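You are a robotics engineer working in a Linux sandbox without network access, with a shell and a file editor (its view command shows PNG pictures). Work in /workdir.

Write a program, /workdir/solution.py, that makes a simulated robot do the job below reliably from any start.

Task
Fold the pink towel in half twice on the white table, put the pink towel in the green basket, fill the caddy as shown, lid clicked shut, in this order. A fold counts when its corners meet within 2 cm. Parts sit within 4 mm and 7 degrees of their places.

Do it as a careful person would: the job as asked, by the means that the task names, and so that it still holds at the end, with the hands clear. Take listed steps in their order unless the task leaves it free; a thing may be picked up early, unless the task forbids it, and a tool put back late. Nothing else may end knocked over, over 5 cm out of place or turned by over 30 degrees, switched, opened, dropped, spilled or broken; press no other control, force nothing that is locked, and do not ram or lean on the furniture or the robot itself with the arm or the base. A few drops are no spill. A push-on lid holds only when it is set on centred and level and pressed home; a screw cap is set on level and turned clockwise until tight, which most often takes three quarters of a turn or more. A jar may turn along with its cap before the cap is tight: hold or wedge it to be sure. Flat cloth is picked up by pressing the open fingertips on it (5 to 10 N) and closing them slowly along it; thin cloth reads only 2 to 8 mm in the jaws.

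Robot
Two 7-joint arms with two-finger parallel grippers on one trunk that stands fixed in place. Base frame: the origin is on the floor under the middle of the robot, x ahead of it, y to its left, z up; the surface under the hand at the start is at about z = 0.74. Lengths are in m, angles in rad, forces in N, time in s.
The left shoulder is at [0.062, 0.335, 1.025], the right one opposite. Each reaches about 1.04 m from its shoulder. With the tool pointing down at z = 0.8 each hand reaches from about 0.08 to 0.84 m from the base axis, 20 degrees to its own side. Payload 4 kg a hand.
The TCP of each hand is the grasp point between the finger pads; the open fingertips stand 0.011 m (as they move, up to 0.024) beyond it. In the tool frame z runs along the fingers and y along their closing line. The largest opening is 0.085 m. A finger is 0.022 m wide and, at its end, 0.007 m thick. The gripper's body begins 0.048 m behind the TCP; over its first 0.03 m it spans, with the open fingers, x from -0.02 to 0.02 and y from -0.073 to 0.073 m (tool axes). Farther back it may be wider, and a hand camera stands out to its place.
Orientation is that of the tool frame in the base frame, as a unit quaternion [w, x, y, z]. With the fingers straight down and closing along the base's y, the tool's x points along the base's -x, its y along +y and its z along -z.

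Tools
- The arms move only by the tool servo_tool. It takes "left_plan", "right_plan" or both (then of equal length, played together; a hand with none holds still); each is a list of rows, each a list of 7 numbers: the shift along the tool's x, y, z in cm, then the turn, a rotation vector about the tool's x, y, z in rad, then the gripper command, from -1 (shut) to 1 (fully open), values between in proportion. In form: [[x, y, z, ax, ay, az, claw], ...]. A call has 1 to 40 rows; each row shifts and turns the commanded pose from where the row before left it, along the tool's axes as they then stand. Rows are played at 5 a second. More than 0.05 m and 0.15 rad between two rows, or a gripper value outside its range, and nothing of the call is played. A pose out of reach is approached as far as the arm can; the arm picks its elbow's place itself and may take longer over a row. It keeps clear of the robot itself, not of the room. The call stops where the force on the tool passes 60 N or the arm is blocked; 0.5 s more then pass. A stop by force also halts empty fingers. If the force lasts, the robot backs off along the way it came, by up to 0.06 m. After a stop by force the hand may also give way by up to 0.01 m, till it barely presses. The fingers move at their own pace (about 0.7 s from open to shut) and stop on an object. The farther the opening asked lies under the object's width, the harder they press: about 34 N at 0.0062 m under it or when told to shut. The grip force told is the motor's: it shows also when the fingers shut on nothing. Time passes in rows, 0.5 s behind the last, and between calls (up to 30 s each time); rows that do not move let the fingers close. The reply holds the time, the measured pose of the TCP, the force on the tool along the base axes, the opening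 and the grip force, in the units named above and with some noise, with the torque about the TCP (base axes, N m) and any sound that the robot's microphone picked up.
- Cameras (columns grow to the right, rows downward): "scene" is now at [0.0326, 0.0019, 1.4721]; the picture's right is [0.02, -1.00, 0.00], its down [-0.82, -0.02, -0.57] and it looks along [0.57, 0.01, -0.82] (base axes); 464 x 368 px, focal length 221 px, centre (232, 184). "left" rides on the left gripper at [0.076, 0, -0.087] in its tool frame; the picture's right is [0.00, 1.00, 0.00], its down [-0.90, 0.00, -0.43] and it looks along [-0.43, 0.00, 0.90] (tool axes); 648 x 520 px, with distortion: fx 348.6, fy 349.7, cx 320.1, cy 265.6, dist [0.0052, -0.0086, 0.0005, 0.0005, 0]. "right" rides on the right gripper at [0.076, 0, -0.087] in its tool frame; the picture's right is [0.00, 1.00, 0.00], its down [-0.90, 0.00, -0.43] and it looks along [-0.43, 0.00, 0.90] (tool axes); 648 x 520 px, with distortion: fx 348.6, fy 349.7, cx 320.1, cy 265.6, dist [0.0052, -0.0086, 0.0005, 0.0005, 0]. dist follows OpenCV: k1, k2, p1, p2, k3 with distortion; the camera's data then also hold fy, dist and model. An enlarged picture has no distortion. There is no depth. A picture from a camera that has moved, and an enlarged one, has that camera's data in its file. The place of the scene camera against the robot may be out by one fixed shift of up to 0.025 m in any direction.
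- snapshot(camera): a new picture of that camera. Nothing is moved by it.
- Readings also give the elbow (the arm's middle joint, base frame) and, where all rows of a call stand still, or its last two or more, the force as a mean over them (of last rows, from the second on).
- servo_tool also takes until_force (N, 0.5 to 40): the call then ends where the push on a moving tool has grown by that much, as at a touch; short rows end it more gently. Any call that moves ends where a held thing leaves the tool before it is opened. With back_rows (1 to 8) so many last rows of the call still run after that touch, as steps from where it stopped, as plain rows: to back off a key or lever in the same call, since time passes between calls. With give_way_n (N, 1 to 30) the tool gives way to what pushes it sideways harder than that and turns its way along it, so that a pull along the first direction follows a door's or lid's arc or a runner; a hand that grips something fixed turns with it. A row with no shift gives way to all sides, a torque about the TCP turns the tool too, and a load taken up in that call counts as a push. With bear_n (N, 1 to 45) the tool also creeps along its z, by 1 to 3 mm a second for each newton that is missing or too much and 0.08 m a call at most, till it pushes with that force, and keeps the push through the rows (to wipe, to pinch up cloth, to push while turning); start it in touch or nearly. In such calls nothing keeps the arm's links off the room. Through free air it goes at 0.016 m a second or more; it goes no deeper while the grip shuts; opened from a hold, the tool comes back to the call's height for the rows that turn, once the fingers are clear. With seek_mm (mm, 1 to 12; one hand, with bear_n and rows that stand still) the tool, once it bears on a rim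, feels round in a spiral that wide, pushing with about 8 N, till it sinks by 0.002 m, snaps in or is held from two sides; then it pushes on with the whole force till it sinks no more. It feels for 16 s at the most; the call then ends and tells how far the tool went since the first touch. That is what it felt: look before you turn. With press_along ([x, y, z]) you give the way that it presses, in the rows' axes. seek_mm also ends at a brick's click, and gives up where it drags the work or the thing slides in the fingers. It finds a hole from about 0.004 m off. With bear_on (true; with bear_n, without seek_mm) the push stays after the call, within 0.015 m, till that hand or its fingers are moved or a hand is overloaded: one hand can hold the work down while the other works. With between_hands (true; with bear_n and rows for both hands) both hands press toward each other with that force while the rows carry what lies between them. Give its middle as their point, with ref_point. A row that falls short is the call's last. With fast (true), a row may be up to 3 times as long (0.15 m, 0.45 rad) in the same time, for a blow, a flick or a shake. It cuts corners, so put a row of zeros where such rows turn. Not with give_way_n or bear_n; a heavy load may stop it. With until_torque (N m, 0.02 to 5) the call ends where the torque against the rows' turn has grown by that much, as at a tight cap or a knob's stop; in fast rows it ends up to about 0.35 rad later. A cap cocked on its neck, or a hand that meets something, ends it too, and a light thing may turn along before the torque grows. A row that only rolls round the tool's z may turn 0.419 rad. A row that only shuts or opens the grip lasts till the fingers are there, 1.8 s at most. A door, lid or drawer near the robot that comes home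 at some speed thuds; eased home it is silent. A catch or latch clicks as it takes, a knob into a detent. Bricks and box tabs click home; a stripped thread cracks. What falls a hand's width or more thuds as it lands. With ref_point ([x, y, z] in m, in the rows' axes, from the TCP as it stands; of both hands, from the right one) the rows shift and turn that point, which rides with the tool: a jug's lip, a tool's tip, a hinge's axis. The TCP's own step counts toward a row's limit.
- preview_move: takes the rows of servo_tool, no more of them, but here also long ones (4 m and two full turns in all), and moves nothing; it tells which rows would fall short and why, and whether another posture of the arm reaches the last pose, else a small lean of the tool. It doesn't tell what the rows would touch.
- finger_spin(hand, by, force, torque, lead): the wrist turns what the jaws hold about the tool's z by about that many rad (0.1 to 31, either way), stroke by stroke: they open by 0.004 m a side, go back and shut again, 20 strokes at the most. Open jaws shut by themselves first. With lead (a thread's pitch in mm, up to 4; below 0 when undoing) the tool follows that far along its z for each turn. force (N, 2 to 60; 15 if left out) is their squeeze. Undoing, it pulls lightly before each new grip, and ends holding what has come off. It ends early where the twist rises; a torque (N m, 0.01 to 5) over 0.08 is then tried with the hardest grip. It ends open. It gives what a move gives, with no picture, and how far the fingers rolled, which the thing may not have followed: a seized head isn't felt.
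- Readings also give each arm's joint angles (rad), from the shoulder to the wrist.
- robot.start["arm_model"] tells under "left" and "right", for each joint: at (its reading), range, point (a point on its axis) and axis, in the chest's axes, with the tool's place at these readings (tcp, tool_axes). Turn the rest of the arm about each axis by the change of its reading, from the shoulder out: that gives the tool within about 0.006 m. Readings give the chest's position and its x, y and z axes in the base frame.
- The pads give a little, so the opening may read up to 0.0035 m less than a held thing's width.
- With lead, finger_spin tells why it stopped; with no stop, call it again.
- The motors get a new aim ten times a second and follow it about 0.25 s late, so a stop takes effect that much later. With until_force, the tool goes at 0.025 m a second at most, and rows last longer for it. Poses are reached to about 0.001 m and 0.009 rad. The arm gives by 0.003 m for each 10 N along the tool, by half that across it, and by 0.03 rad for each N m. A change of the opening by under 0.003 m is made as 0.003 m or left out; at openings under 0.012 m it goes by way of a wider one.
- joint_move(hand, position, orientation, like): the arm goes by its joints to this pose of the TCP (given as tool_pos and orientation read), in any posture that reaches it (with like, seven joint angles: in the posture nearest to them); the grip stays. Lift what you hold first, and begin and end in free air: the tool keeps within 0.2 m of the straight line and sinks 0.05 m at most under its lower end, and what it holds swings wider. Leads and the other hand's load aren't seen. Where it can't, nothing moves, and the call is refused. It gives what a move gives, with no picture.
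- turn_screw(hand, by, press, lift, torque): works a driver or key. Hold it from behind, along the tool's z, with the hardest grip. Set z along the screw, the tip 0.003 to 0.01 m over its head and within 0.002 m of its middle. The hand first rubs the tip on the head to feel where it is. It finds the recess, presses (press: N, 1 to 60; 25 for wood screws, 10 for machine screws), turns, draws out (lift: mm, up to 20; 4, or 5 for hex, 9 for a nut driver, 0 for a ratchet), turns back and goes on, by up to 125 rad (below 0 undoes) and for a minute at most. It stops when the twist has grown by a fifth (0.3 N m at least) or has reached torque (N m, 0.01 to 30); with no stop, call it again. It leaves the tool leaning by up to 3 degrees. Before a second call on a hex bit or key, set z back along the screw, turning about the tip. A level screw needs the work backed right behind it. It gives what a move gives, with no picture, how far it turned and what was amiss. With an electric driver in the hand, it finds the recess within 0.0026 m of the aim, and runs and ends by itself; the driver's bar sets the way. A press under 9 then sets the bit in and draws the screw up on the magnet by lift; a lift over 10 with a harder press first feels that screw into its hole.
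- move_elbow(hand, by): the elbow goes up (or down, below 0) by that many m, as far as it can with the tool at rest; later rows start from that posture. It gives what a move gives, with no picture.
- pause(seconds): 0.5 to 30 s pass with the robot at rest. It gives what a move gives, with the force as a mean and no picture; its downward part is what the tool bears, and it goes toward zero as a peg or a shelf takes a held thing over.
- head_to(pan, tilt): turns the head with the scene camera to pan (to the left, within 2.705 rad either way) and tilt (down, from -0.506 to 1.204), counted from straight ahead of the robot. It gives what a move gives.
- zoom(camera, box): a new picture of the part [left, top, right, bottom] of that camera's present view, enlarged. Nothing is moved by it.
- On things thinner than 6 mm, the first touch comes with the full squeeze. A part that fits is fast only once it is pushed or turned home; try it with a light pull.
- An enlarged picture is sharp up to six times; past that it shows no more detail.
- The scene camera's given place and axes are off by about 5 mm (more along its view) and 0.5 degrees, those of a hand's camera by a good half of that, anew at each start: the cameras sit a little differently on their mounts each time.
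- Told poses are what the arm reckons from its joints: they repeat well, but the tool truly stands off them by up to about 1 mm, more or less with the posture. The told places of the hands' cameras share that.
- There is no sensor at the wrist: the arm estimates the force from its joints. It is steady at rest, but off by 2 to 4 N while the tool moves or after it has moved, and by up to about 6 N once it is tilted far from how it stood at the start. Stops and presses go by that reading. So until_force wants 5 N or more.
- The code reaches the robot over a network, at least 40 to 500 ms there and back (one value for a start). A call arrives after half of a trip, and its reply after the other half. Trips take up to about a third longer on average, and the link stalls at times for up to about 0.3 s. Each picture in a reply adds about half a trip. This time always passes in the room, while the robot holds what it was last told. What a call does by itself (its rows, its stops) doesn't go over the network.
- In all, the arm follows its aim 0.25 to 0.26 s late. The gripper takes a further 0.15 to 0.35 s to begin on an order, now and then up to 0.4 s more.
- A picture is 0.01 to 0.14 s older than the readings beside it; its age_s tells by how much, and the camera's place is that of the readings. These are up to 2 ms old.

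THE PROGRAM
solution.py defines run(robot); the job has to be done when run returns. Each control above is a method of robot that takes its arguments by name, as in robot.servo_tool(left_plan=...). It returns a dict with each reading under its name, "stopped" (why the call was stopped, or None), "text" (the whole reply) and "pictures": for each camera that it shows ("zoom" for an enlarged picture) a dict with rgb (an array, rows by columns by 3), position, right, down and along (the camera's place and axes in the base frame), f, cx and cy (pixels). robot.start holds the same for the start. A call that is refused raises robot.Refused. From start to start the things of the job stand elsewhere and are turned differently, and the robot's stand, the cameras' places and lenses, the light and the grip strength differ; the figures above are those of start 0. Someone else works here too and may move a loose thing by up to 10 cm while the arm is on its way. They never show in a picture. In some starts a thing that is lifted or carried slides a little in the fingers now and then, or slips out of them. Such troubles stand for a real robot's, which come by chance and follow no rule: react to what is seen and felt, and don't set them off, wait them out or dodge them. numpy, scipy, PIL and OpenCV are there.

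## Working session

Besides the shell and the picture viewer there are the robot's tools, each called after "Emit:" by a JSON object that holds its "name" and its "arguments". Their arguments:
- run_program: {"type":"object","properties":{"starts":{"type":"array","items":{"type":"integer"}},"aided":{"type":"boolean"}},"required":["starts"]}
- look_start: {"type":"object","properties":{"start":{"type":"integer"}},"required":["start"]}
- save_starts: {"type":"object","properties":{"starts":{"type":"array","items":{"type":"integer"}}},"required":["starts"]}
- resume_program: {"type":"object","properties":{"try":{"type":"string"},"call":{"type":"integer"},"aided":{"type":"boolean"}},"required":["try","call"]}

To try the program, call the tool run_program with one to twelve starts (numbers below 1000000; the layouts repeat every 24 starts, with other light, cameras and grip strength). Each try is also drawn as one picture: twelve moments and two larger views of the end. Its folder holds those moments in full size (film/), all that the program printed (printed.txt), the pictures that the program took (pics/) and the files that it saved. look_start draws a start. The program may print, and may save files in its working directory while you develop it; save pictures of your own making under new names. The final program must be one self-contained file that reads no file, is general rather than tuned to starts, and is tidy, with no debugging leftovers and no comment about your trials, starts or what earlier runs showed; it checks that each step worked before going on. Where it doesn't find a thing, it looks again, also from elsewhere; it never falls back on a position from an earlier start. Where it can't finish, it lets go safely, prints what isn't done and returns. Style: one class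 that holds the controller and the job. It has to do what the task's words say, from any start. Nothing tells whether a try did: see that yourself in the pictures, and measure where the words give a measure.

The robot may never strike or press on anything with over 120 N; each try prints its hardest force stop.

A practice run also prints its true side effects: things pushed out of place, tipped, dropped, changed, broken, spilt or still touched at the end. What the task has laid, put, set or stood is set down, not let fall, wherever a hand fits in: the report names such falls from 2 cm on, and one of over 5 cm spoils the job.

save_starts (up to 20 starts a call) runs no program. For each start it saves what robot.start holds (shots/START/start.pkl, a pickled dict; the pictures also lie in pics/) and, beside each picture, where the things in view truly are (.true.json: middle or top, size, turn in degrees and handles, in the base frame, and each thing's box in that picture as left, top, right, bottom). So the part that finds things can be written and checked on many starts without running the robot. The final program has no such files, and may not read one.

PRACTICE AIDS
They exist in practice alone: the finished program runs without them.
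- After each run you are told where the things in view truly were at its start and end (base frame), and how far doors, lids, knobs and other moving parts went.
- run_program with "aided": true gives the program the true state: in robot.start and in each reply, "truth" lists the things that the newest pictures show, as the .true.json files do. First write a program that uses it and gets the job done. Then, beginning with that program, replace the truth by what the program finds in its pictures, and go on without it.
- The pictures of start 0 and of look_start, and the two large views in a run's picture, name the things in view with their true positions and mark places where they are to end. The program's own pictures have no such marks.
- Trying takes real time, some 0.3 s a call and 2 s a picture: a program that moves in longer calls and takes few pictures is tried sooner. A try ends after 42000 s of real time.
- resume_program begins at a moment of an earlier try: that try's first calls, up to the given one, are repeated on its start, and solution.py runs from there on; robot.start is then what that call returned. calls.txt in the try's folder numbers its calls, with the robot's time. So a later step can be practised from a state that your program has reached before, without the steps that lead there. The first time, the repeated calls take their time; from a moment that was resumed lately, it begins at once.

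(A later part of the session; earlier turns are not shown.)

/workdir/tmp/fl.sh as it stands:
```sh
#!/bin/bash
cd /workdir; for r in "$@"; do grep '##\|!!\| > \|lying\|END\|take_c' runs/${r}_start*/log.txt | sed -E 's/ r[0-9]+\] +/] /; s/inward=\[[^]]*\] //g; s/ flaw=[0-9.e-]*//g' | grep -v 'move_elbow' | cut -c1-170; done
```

```bash
cd /workdir && for n in 0 2 5 13 17 18 19 22; do echo "== $n"; grep -E "^\[[0-9]+ [0-9]+s r[0-9]+\] +(!! (opposite_corner|spread_out|rectangle|check_corners|fold|put_in|hang_anew|lift_towel)|hang_anew|lift_towel|near_corners|upper_corner|## flat|trail|fill dish)" runs/073_start$n/log.txt | sed -E 's/inward=\[[^]]*\]//g; s/flaw=[0-9.e-]*//g; s/ +/ /g' | cut -c1-170; done
```

```text
== 0
[45 102s r295] lift_towel
[80 187s r1141] trail 0.405 true [0.043 0.198 0.23 0.355]
[90 213s r1381] upper_corner (right <tip=[0.4638 0.0957] angle=1.667 >)
[103 250s r1731] near_corners (<tip=[0.4346 0.1612] angle=1.579 > <tip=[0.4061 -0.1014] angle=1.566 >)
[117 289s r1955] ## flat [0.332 0.135 0.754] [0.656 0.147 0.743] [0.676 -0.111 0.746] [0.339 -0.11 0.749]
[127 331s r2184] !! fold RuntimeError('the towel could not be carried: stopped in row 15 (left hand): the arm was blocked (arm near the other arm); the commanded pose is 
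[127 331s r2184] hang_anew
[136 361s r2421] trail 0.405 true [0.158 0.159 0.17 0.191]
[139 370s r2485] trail 0.2333 true [0.14 0.14 0.156 0.189]
[142 378s r2528] lift_towel [0.522 -0.0618]
[157 423s r2750] trail 0.405 true [0.002 0.201 0.211 0.356]
[167 447s r2941] upper_corner (left <tip=[0.4945 -0.018] angle=2.006 >)
[179 485s r3294] near_corners (<tip=[0.4517 0.1805] angle=1.546 > <tip=[0.4057 -0.0806] angle=1.583 >)
[193 525s r3496] ## flat [0.322 0.127 0.743] [0.644 0.159 0.743] [0.673 -0.098 0.744] [0.337 -0.119 0.747]
[299 828s r5033] fill dish
== 2
[36 74s r217] lift_towel
[91 194s r1197] trail 0.405 true [0.019 0.195 0.226 0.358]
[102 218s r1408] upper_corner (right <tip=[0.4077 0.1844] angle=1.692 >)
[115 263s r1859] near_corners (<tip=[0.368 0.2245] angle=1.619 > <tip=[0.3548 -0.0361] angle=1.598 >)
[129 299s r2042] ## flat [0.299 0.219 0.748] [0.627 0.207 0.743] [0.622 -0.051 0.747] [0.286 -0.034 0.749]
[139 339s r2256] !! fold RuntimeError('the towel could not be carried: a hand fell short')
[139 339s r2256] hang_anew
[146 368s r2432] trail 0.405 true [0.145 0.163 0.203 0.211]
[149 375s r2484] trail 0.2386 true [0.144 0.148 0.185 0.191]
[152 382s r2515] lift_towel [0.3869 0.0349]
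[165 411s r2686] trail 0.405 true [0.131 0.133 0.202 0.212]
[168 419s r2757] trail 0.2391 true [0.134 0.135 0.179 0.2]
[171 425s r2801] lift_towel [0.4329 0.0209]
[184 466s r3046] trail 0.405 true [0.003 0.206 0.226 0.389]
[194 492s r3242] upper_corner (None None)
[196 498s r3311] upper_corner (left <tip=[0.3889 0.0524] angle=1.572 >)
[208 534s r3656] near_corners (<tip=[0.3527 0.1954] angle=1.602 > <tip=[0.3742 -0.066] angle=1.582 >)
[222 572s r3890] ## flat [0.294 0.218 0.743] [0.624 0.206 0.744] [0.612 -0.052 0.746] [0.279 -0.031 0.743]
[232 614s r4172] !! fold RuntimeError('the towel could not be carried: a hand fell short')
[232 614s r4172] hang_anew
[239 644s r4418] trail 0.405 true [0.158 0.163 0.201 0.201]
[242 652s r4492] trail 0.2383 true [0.136 0.15 0.19 0.21]
[245 659s r4546] lift_towel [0.3689 0.0209]
[258 695s r4760] trail 0.405 true [0.021 0.195 0.252 0.315]
[268 727s r5045] upper_corner (right <tip=[0.4294 0.2086] angle=1.57 >)
[281 763s r5389] near_corners (None None)
[283 770s r5462] near_corners (None None)
[285 777s r5551] near_corners (None None)
[285 777s r5551] !! spread_out RuntimeError('the towel does not come to lie flat')
[312 836s r5815] fill dish
== 5
[17 42s r108] lift_towel
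[49 130s r949] trail 0.405 true [0.023 0.198 0.229 0.348]
[59 155s r1174] upper_corner (right <tip=[0.4 0.1681] angle=1.632 >)
[72 192s r1565] near_corners (<tip=[0.351 0.2077] angle=1.634 > <tip=[0.332 -0.0511] angle=1.678 >)
[75 200s r1658] !! spread_out RuntimeError('the towel slipped')
[75 200s r1658] hang_anew
[78 207s r1683] lift_towel
[91 246s r2002] trail 0.405 true [0.052 0.117 0.227 0.308]
[102 273s r2227] upper_corner (None None)
[105 282s r2308] upper_corner (None None)
[105 282s r2308] !! spread_out RuntimeError('the towel did not open into a triangle')
[105 282s r2308] hang_anew
[112 303s r2456] trail 0.405 true [0.051 0.125 0.198 0.325]
[115 310s r2501] lift_towel [0.426 0.0449]
[139 393s r2917] trail 0.405 true [0.078 0.106 0.28 0.29]
[142 401s r2967] lift_towel [0.443 0.0919]
[155 438s r3159] trail 0.405 true [0.092 0.132 0.293 0.305]
[158 448s r3205] lift_towel [0.418 0.0689]
[171 507s r3599] trail 0.405 true [0.025 0.18 0.221 0.306]
[174 519s r3689] lift_towel [0.429 0.0569]
[187 557s r3938] trail 0.405 true [0.02 0.21 0.23 0.368]
[196 585s r4184] upper_corner (right <tip=[0.3759 0.1464] angle=1.622 >)
[209 624s r4532] near_corners (<tip=[0.3283 0.1914] angle=1.618 > <tip=[0.3184 -0.0707] angle=1.529 >)
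[223 666s r4740] ## flat [0.278 0.191 0.749] [0.608 0.17 0.743] [0.594 -0.088 0.746] [0.257 -0.057 0.745]
[231 701s r4909] !! fold RuntimeError('the towel could not be carried: stopped in row 1 (right hand): the arm was blocked (forearm on the other arm); the commanded pose i
[231 701s r4909] hang_anew
[239 727s r5202] trail 0.405 true [0.159 0.159 0.181 0.184]
[242 736s r5291] trail 0.2188 true [0.137 0.14 0.163 0.194]
[245 744s r5355] lift_towel [0.421 -0.0241]
[258 790s r5644] trail 0.405 true [0.009 0.22 0.257 0.276]
[261 798s r5693] !! opposite_corner SystemError('enough')
[284 854s r5837] fill dish
== 13
[57 132s r422] lift_towel
[92 216s r1241] trail 0.405 true [0.023 0.197 0.229 0.347]
[103 240s r1495] upper_corner (right <tip=[0.5158 0.1947] angle=1.633 >)
[116 281s r1902] near_corners (<tip=[0.4925 0.2442] angle=1.657 > <tip=[0.4589 -0.0164] angle=1.545 >)
[130 324s r2092] ## flat [0.387 0.232 0.753] [0.658 0.212 0.743] [0.718 -0.026 0.748] [0.382 -0.014 0.749]
[175 494s r2882] !! rectangle RuntimeError('the towel does not lie as an even rectangle')
[175 494s r2882] hang_anew
[175 494s r2882] lift_towel
[190 547s r3224] trail 0.405 true [0.069 0.094 0.094 0.126]
[193 558s r3310] trail 0.2327 true [0.071 0.093 0.098 0.121]
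[196 564s r3359] lift_towel [0.5669 0.0437]
[211 607s r3710] trail 0.405 true [0.085 0.093 0.23 0.246]
[215 617s r3813] trail 0.2747 true [0.089 0.102 0.242 0.261]
[218 624s r3870] lift_towel [0.5069 -0.0013]
[232 666s r4146] trail 0.405 true [0.021 0.191 0.228 0.343]
[242 696s r4408] upper_corner (right <tip=[0.5105 0.1958] angle=1.587 >)
[255 737s r4786] near_corners (<tip=[0.472 0.2337] angle=1.591 > <tip=[0.4524 -0.0263] angle=1.52 >)
[269 777s r5003] ## flat [0.388 0.227 0.765] [0.703 0.227 0.744] [0.714 -0.031 0.747] [0.379 -0.008 0.746]
[372 1089s r6610] fill dish
== 17
[36 75s r241] lift_towel
[80 180s r1343] trail 0.405 true [0.022 0.207 0.24 0.356]
[89 201s r1573] upper_corner (right <tip=[0.399 0.3728] angle=1.7 >)
[102 238s r1971] near_corners (<tip=[0.3438 0.422] angle=1.658 > <tip=[0.3178 0.1626] angle=1.589 >)
[116 280s r2156] ## flat [0.282 0.408 0.745] [0.615 0.384 0.743] [0.594 0.127 0.751] [0.261 0.161 0.743]
[221 551s r3420] fill dish
== 18
[45 99s r271] lift_towel
[100 217s r1224] trail 0.405 true [0.058 0.2 0.208 0.301]
[103 224s r1288] lift_towel [0.5333 0.3194]
[118 270s r1581] trail 0.405 true [0.075 0.142 0.29 0.293]
[121 277s r1629] lift_towel [0.5213 0.3274]
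[134 311s r1852] trail 0.405 true [0.05 0.12 0.24 0.259]
[138 321s r1935] trail 0.2904 true [0.046 0.114 0.248 0.272]
[144 331s r2003] lift_towel [0.6023 0.1944]
[159 369s r2191] trail 0.405 true [0.02 0.204 0.23 0.364]
[168 393s r2366] upper_corner (right <tip=[0.4783 0.3464] angle=1.652 >)
[181 432s r2650] near_corners (<tip=[0.4793 0.464] angle=1.645 > <tip=[0.4384 0.2005] angle=1.537 >)
[195 473s r2826] ## flat [0.393 0.446 0.749] [0.72 0.42 0.746] [0.704 0.162 0.743] [0.368 0.2 0.745]
[309 787s r4622] fill dish
== 19
[17 39s r104] lift_towel
[66 148s r1104] trail 0.405 true [0.022 0.202 0.229 0.356]
[76 172s r1356] upper_corner (right <tip=[0.4519 0.1588] angle=1.646 >)
[89 215s r1787] near_corners (<tip=[0.4044 0.2051] angle=1.662 > <tip=[0.3873 -0.0572] angle=1.571 >)
[103 254s r2002] ## flat [0.331 0.197 0.75] [0.66 0.184 0.743] [0.654 -0.075 0.747] [0.318 -0.052 0.747]
[113 292s r2204] !! fold RuntimeError('the towel could not be carried: a hand fell short')
[113 292s r2204] hang_anew
[126 326s r2461] trail 0.405 true [0.143 0.146 0.162 0.186]
[129 334s r2521] trail 0.2294 true [0.129 0.132 0.163 0.18]
[132 347s r2598] lift_towel [0.4913 0.0068]
[146 400s r2895] trail 0.405 true [0.019 0.199 0.201 0.35]
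[156 424s r3093] upper_corner (right <tip=[0.4441 0.1601] angle=1.591 >)
[169 469s r3542] near_corners (None None)
[171 476s r3662] near_corners (None None)
[173 483s r3767] near_corners (None None)
[173 483s r3767] !! spread_out RuntimeError('the towel does not come to lie flat')
[173 483s r3767] hang_anew
[180 501s r3963] trail 0.405 true [0.019 0.204 0.231 0.35]
[189 523s r4176] upper_corner (right <tip=[0.4362 0.168] angle=1.567 >)
[202 561s r4532] near_corners (None None)
[204 569s r4625] near_corners (None None)
[206 576s r4712] near_corners (None None)
[206 576s r4712] !! spread_out RuntimeError('the towel does not come to lie flat')
[206 576s r4712] hang_anew
[213 594s r4885] trail 0.405 true [0.018 0.201 0.212 0.345]
[216 602s r4933] lift_towel [0.4753 0.0208]
[230 643s r5195] trail 0.405 true [0.02 0.202 0.24 0.359]
[239 670s r5419] upper_corner (right <tip=[0.4437 0.1588] angle=1.659 >)
[252 711s r5790] near_corners (<tip=[0.4021 0.2058] angle=1.635 > <tip=[0.3838 -0.0566] angle=1.546 >)
[266 750s r5989] ## flat [0.332 0.194 0.748] [0.661 0.18 0.743] [0.653 -0.08 0.747] [0.317 -0.054 0.742]
[276 786s r6244] !! fold RuntimeError('the towel could not be carried: a hand fell short')
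[303 862s r6553] fill dish
== 22
[17 38s r97] lift_towel
[49 108s r938] trail 0.405 true [0.024 0.204 0.23 0.354]
[59 131s r1150] upper_corner (right <tip=[0.522 0.0747] angle=1.67 >)
[72 166s r1494] near_corners (<tip=[0.4841 0.1288] angle=1.663 > <tip=[0.4593 -0.1404] angle=1.567 >)
[86 203s r1701] ## flat [0.403 0.107 0.745] [0.734 0.104 0.743] [0.734 -0.156 0.748] [0.397 -0.143 0.743]
[184 477s r2988] fill dish
```

```bash
cd /workdir; wc -l src/*; cat src/b2_things.py
```

```text
    76 src/a_head.py
    38 src/b1_view.py
   141 src/b2_things.py
   299 src/b3_see.py
   116 src/b4_cloth.py
   192 src/c_motion.py
    92 src/d_look.py
   424 src/e_towel.py
   376 src/f_parts.py
    37 src/g_whole.py
     2 src/z_run.py
  1793 total
def loft(rings):
    """Points round a convex body, from rings of (height, half length, half width, corner radius)."""
    angles = np.radians([quarter + step for quarter in (0, 90, 180, 270) for step in (0, 15, 30, 45, 60, 75, 90)])
    signs = np.repeat([[1, 1], [-1, 1], [-1, -1], [1, -1]], 7, axis=0)
    return np.vstack([np.column_stack([signs * [x - r, y - r] + r * np.column_stack([np.cos(angles), np.sin(angles)]),
                                       np.full(len(angles), z)]) for z, x, y, r in rings])


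def rounded_box(x, y, height, r):
    edge = [(0, r), (0.3 * r, 0.3 * r), (r, 0)]
    return loft([(z, x - inset, y - inset, r - inset) for rise, inset in edge for z in (rise, height - rise)])


def skin(thing):
    """Points close together all round a thing."""
    return np.vstack([np.linspace(piece, np.roll(piece, -1, 0), 12).reshape(-1, 3) for piece in thing.pieces])


def toppled(part, radius, width):
    """A part that lies on its side, as a thing of its own; upright is the part's pose in that thing's frame."""
    upright = np.array([-0.055, 0, radius]), np.array([[0.0, 0, 1], [1, 0, 0], [0, 1, 0]])
    pieces = [piece @ upright[1].T + upright[0] for piece in (np.array(part.core), *part.pieces)]
    return SimpleNamespace(**{**vars(part), "core": pieces[0], "pieces": pieces[1:], "upright": upright, "turns": 1,
                              "sweep": 2 * math.pi, "grip": radius / 3, "width": width})


def caddy_edges():
    """The edges of the caddy's top: points, the way from the top over the edge, and whether a hole lies there."""
    found = []
    for middle, half, hole in (((0, 0), CADDY[:2] / 2, 0), (PARTS["dish"].place, (0.0435, 0.0292), 0),
                               (PARTS["comb"].place, (0.0152, 0.0042), 1)):
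        for side in (np.array([1, 0]), np.array([0, 1]), np.array([-1, 0]), np.array([0, -1])):
            length = abs(across(side) @ half) - 0.002
            for s in np.linspace(-length, length, int(length / (0.0015 if hole else 0.003)) + 1):
                found.append([*(middle + side * half + s * across(side)), CADDY[2], *(-side if hole else side), hole])
    for key, radius in (("mug", 0.0266), ("tube", 0.0162), ("brush", 0.0081)):
        for angle in np.linspace(0, 2 * math.pi, 14 + int(700 * radius), endpoint=False):
            found.append([*(PARTS[key].place + radius * way(angle)), CADDY[2], *-way(angle), 1])
    found = np.array(found)
    return found[:, :3], np.column_stack([found[:, 3:5], np.zeros(len(found))]), found[:, 5] > 0


# Colours: the range of hue (degrees) and of saturation.
COLOURS = {"blue": (205, 226, 0.50, 2), "light blue": (172, 217, 0.17, 0.52), "yellow": (38, 66, 0.24, 2),
           "red": (-8, 10, 0.38, 2), "green": (95, 175, 0.22, 2), "brown": (7, 30, 0.22, 0.66),
           "orange": (14, 46, 0.36, 2), "pink": (-42, -7, 0.2, 0.7), "mint": (92, 178, 0.125, 2)}

# The parts in the leaflet's order, each in its own frame with the origin under its foot. pieces: convex bodies;
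# core: points inside its coloured portion; cover: the share of its outline that has its colour; turns: the turns that
# leave it the same (0: all); sweep: the range of yaws in which it is looked for; place: where it goes in the caddy's
# frame; rim and seat: the heights over the table at which its foot goes in and comes to rest; grip: the height of the
# fingertips over its foot, and its width there; facing: the camera's heading against it; nestle: if it would keel over
# in its hole, the shift along the caddy's y and the turn about its x with which it is stood against the hole's side.
PARTS = {
    "dish": SimpleNamespace(
        name="soap dish", colour="blue", cover=1.0, turns=2, sweep=math.pi, place=np.array([-0.0717, 0.0]),
        rim=0.036, seat=0.030, grip=0.0085, width=0.056, facing=0.0, nestle=None,
        pieces=[np.vstack([rounded_box(0.0422, 0.0277, 0.0135, 0.003), loft([(0.0195, 0.0394, 0.0249, 0.001)])])],
        core=[(x, y, 0.012) for x in (-0.036, -0.012, 0.012, 0.036) for y in (-0.022, 0, 0.022)]),
    "soap": SimpleNamespace(
        name="soap", colour="yellow", cover=1.0, turns=2, sweep=math.pi, place=np.array([-0.0717, 0.0]),
        rim=0.0495, seat=0.034, grip=0.0165, width=0.04, facing=0.0, nestle=None,
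        pieces=[rounded_box(0.034, 0.02, 0.027, 0.006)],
        core=[(x, y, 0.018) for x in (-0.029, 0, 0.029) for y in (-0.016, 0, 0.016)]),
    "lid": SimpleNamespace(
        name="lid", colour="light blue", cover=1.0, turns=2, sweep=math.pi, place=np.array([-0.0717, 0.0]),
        rim=0.0495, seat=0.044, grip=0.005, width=0.056, facing=0.0, nestle=None,
        pieces=[rounded_box(0.0425, 0.028, 0.023, 0.0035)],
        core=[(x, y, 0.018) for x in (-0.037, -0.012, 0.012, 0.037) for y in (-0.023, 0, 0.023)]),
    "mug": SimpleNamespace(
        name="mug", colour="red", cover=1.0, turns=0, sweep=0.0, place=np.array([0.0092, 0.0]),
        rim=0.036, seat=0.006, grip=0.055, width=0.056, facing=0.0, nestle=None,
        pieces=[loft([(z, r, r, r) for z, r in ((0, 0.022), (0.003, 0.0245), (0.088, 0.0285))])],
        core=[(*(0.021 * way(k * math.pi / 3)), z) for k in range(6) for z in (0.012, 0.078)]),
    "tube": SimpleNamespace(
        name="toothpaste", colour="mint", cover=0.36, turns=2, sweep=math.pi, place=np.array([0.0642, 0.0]),
        rim=0.036, seat=0.006, grip=0.092, width=0.011, facing=0.0, nestle=None,
        pieces=[loft([(0, 0.0135, 0.0118, 0.011), (0.002, 0.015, 0.0132, 0.0125), (0.022, 0.015, 0.0132, 0.0125),
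                      (0.043, 0.016, 0.0122, 0.0122), (0.061, 0.0175, 0.0104, 0.0104), (0.124, 0.0225, 0.001, 0.001)])],
        core=[(*(0.011 * way(k * math.pi / 2)), z) for k in range(4) for z in (0.008, 0.052)]
        + [(x, 0, 0.121) for x in (-0.018, -0.006, 0.006, 0.018)]),
    "comb": SimpleNamespace(
        name="comb", colour="brown", cover=0.8, turns=1, sweep=math.pi, place=np.array([0.103, 0.020]),
        rim=0.036, seat=0.006, grip=0.117, width=0.006, facing=math.pi, nestle=(0.0015, -0.025),
        pieces=[rounded_box(0.014, 0.003, 0.15, 0.002)],
        core=[(x, 0, z) for x in (-0.01, 0, 0.01) for z in (0.045, 0.08, 0.11, 0.143)]),
    "brush": SimpleNamespace(
        name="toothbrush", colour="orange", cover=0.9, turns=1, sweep=0.0, place=np.array([0.1033, -0.018]),
        rim=0.036, seat=0.006, grip=0.146, width=0.011, facing=math.pi / 2, nestle=(-0.0032, -0.018),
        pieces=[loft([(z, r, r, r) for z, r in ((0, 0.004), (0.004, 0.0065), (0.092, 0.0065), (0.126, 0.0028))]),
                loft([(z, 0.0028, 0.0028, 0.0028) for z in (0.126, 0.151)]),
                rounded_box(0.0054, 0.0028, 0.027, 0.002) + [0, 0, 0.151]],
        core=[(0, 0, z) for z in (0.05, 0.065, 0.08, 0.095, 0.11, 0.13, 0.145)]),
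}
LYING = {"lying mug": toppled(PARTS["mug"], 0.026, 0.054), "lying tube": toppled(PARTS["tube"], 0.013, 0.034)}
THINGS = {**PARTS, **LYING, "caddy": SimpleNamespace(name="caddy", turns=2, grip=0.008, width=0.078, facing=0.0,
                                                     pieces=[rounded_box(0.124, 0.039, 0.036, 0.001)])}
TABLE_Z = 0.74
TRAY_Z = 0.744
TRAY = np.array([0.24, 0.30])
DISH_ON_TRAY = np.array([-0.054, -0.095])
RIM_Z = 0.78
CLOTH_Z = 0.744
TOWEL = np.array([0.338, 0.258])
CADDY = np.array([0.248, 0.078, 0.036])
CADDY_EDGES = caddy_edges()
MOST_LEAN = {"comb": 0.042, "brush": 0.033}

# Ways to take a corner of the towel: how far from its tip, with what opening and how leant the fingers come down,
# how deep and how hard, the height under which they have to get, how far they then ease off, the height at which its
# outline lies, and the range of the gap between the shut fingers.
ACROSS = {"depth": 0.738, "force": 14, "ceiling": 0.77, "ease": 0.0, "level": CLOTH_Z, "gaps": (0.0013, 0.03),
          "leans": {"left": 0.15, "right": 0.15}}
GRABS = {name: SimpleNamespace(**{**ACROSS, **values}) for name, values in {
    "first": {"bite": 0.02, "width": 0.045, "depth": 0.7405, "leans": {"left": 0.0}},
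    "top": {"bite": 0.04, "width": 0.036, "depth": 0.744, "force": 6, "ceiling": 0.82, "ease": 0.002,
            "gaps": (0.0013, 0.0062), "leans": {"left": 0.0}},
    "single": {"bite": 0.016, "width": 0.058},
    "one layer": {"bite": 0.0, "width": 0.045, "gaps": (0.002, 0.03)},
    "two layers": {"bite": 0.0, "width": 0.06, "gaps": (0.008, 0.03)},
    "stack": {"bite": 0.055, "width": 0.078, "ceiling": 0.79, "gaps": (0.013, 0.04), "leans": {"left": 0.0}}}.items()}
LANE_MARGINS = (0.042, 0.022)
LANE_DEPTH = 0.335
HELD_GAP = 0.0013
HANGING_LENGTH = 0.405

# The towel's shapes: the size along x and y; the height of the outline; by what share of its area, and how far inward
# and outward, it may miss a rectangle; how much its near half, which the fingers may have creased, counts.
OPEN = SimpleNamespace(size=TOWEL, level=CLOTH_Z, slack=0.16, play=(-0.014, 0.028), near_weight=0.05)
HALVED = SimpleNamespace(size=np.array([0.261, 0.175]), level=0.747, slack=0.12, play=(-0.014, 0.014), near_weight=1.0)
QUARTERED = SimpleNamespace(size=np.array([0.133, 0.175]), level=0.754, slack=0.18, play=(-0.018, 0.018), near_weight=1.0)

# The folds. aside: how far from the middle the hands pinch; lead: how far the pinch is shifted away from the robot,
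# since the lower half falls behind as it is laid down; hanging: how far the halves hang down; leans: how the fingers
# point ahead on the way down; end: where in the lane the crease comes to lie.
FIRST_FOLD = SimpleNamespace(aside=0.085, grab=GRABS["one layer"], lead=0.002, hanging=0.155,
                             leans=(1.55, 1.55, 1.55, 1.3, 0.9, 0.7), end=0.08)
SECOND_FOLD = SimpleNamespace(aside=0.06, grab=GRABS["two layers"], lead=0.001, hanging=0.115,
                              leans=(1.55, 1.55, 1.5, 1.3, 1.0, 0.8), end=0.12)
LAYING = (1.48, 1.12), (1.42, 0.97), (0.97, 0.77), (0.58, 0.45), (0.2, 0.13), (0, 0)
LAG_PER_LEAN = 0.0045
```

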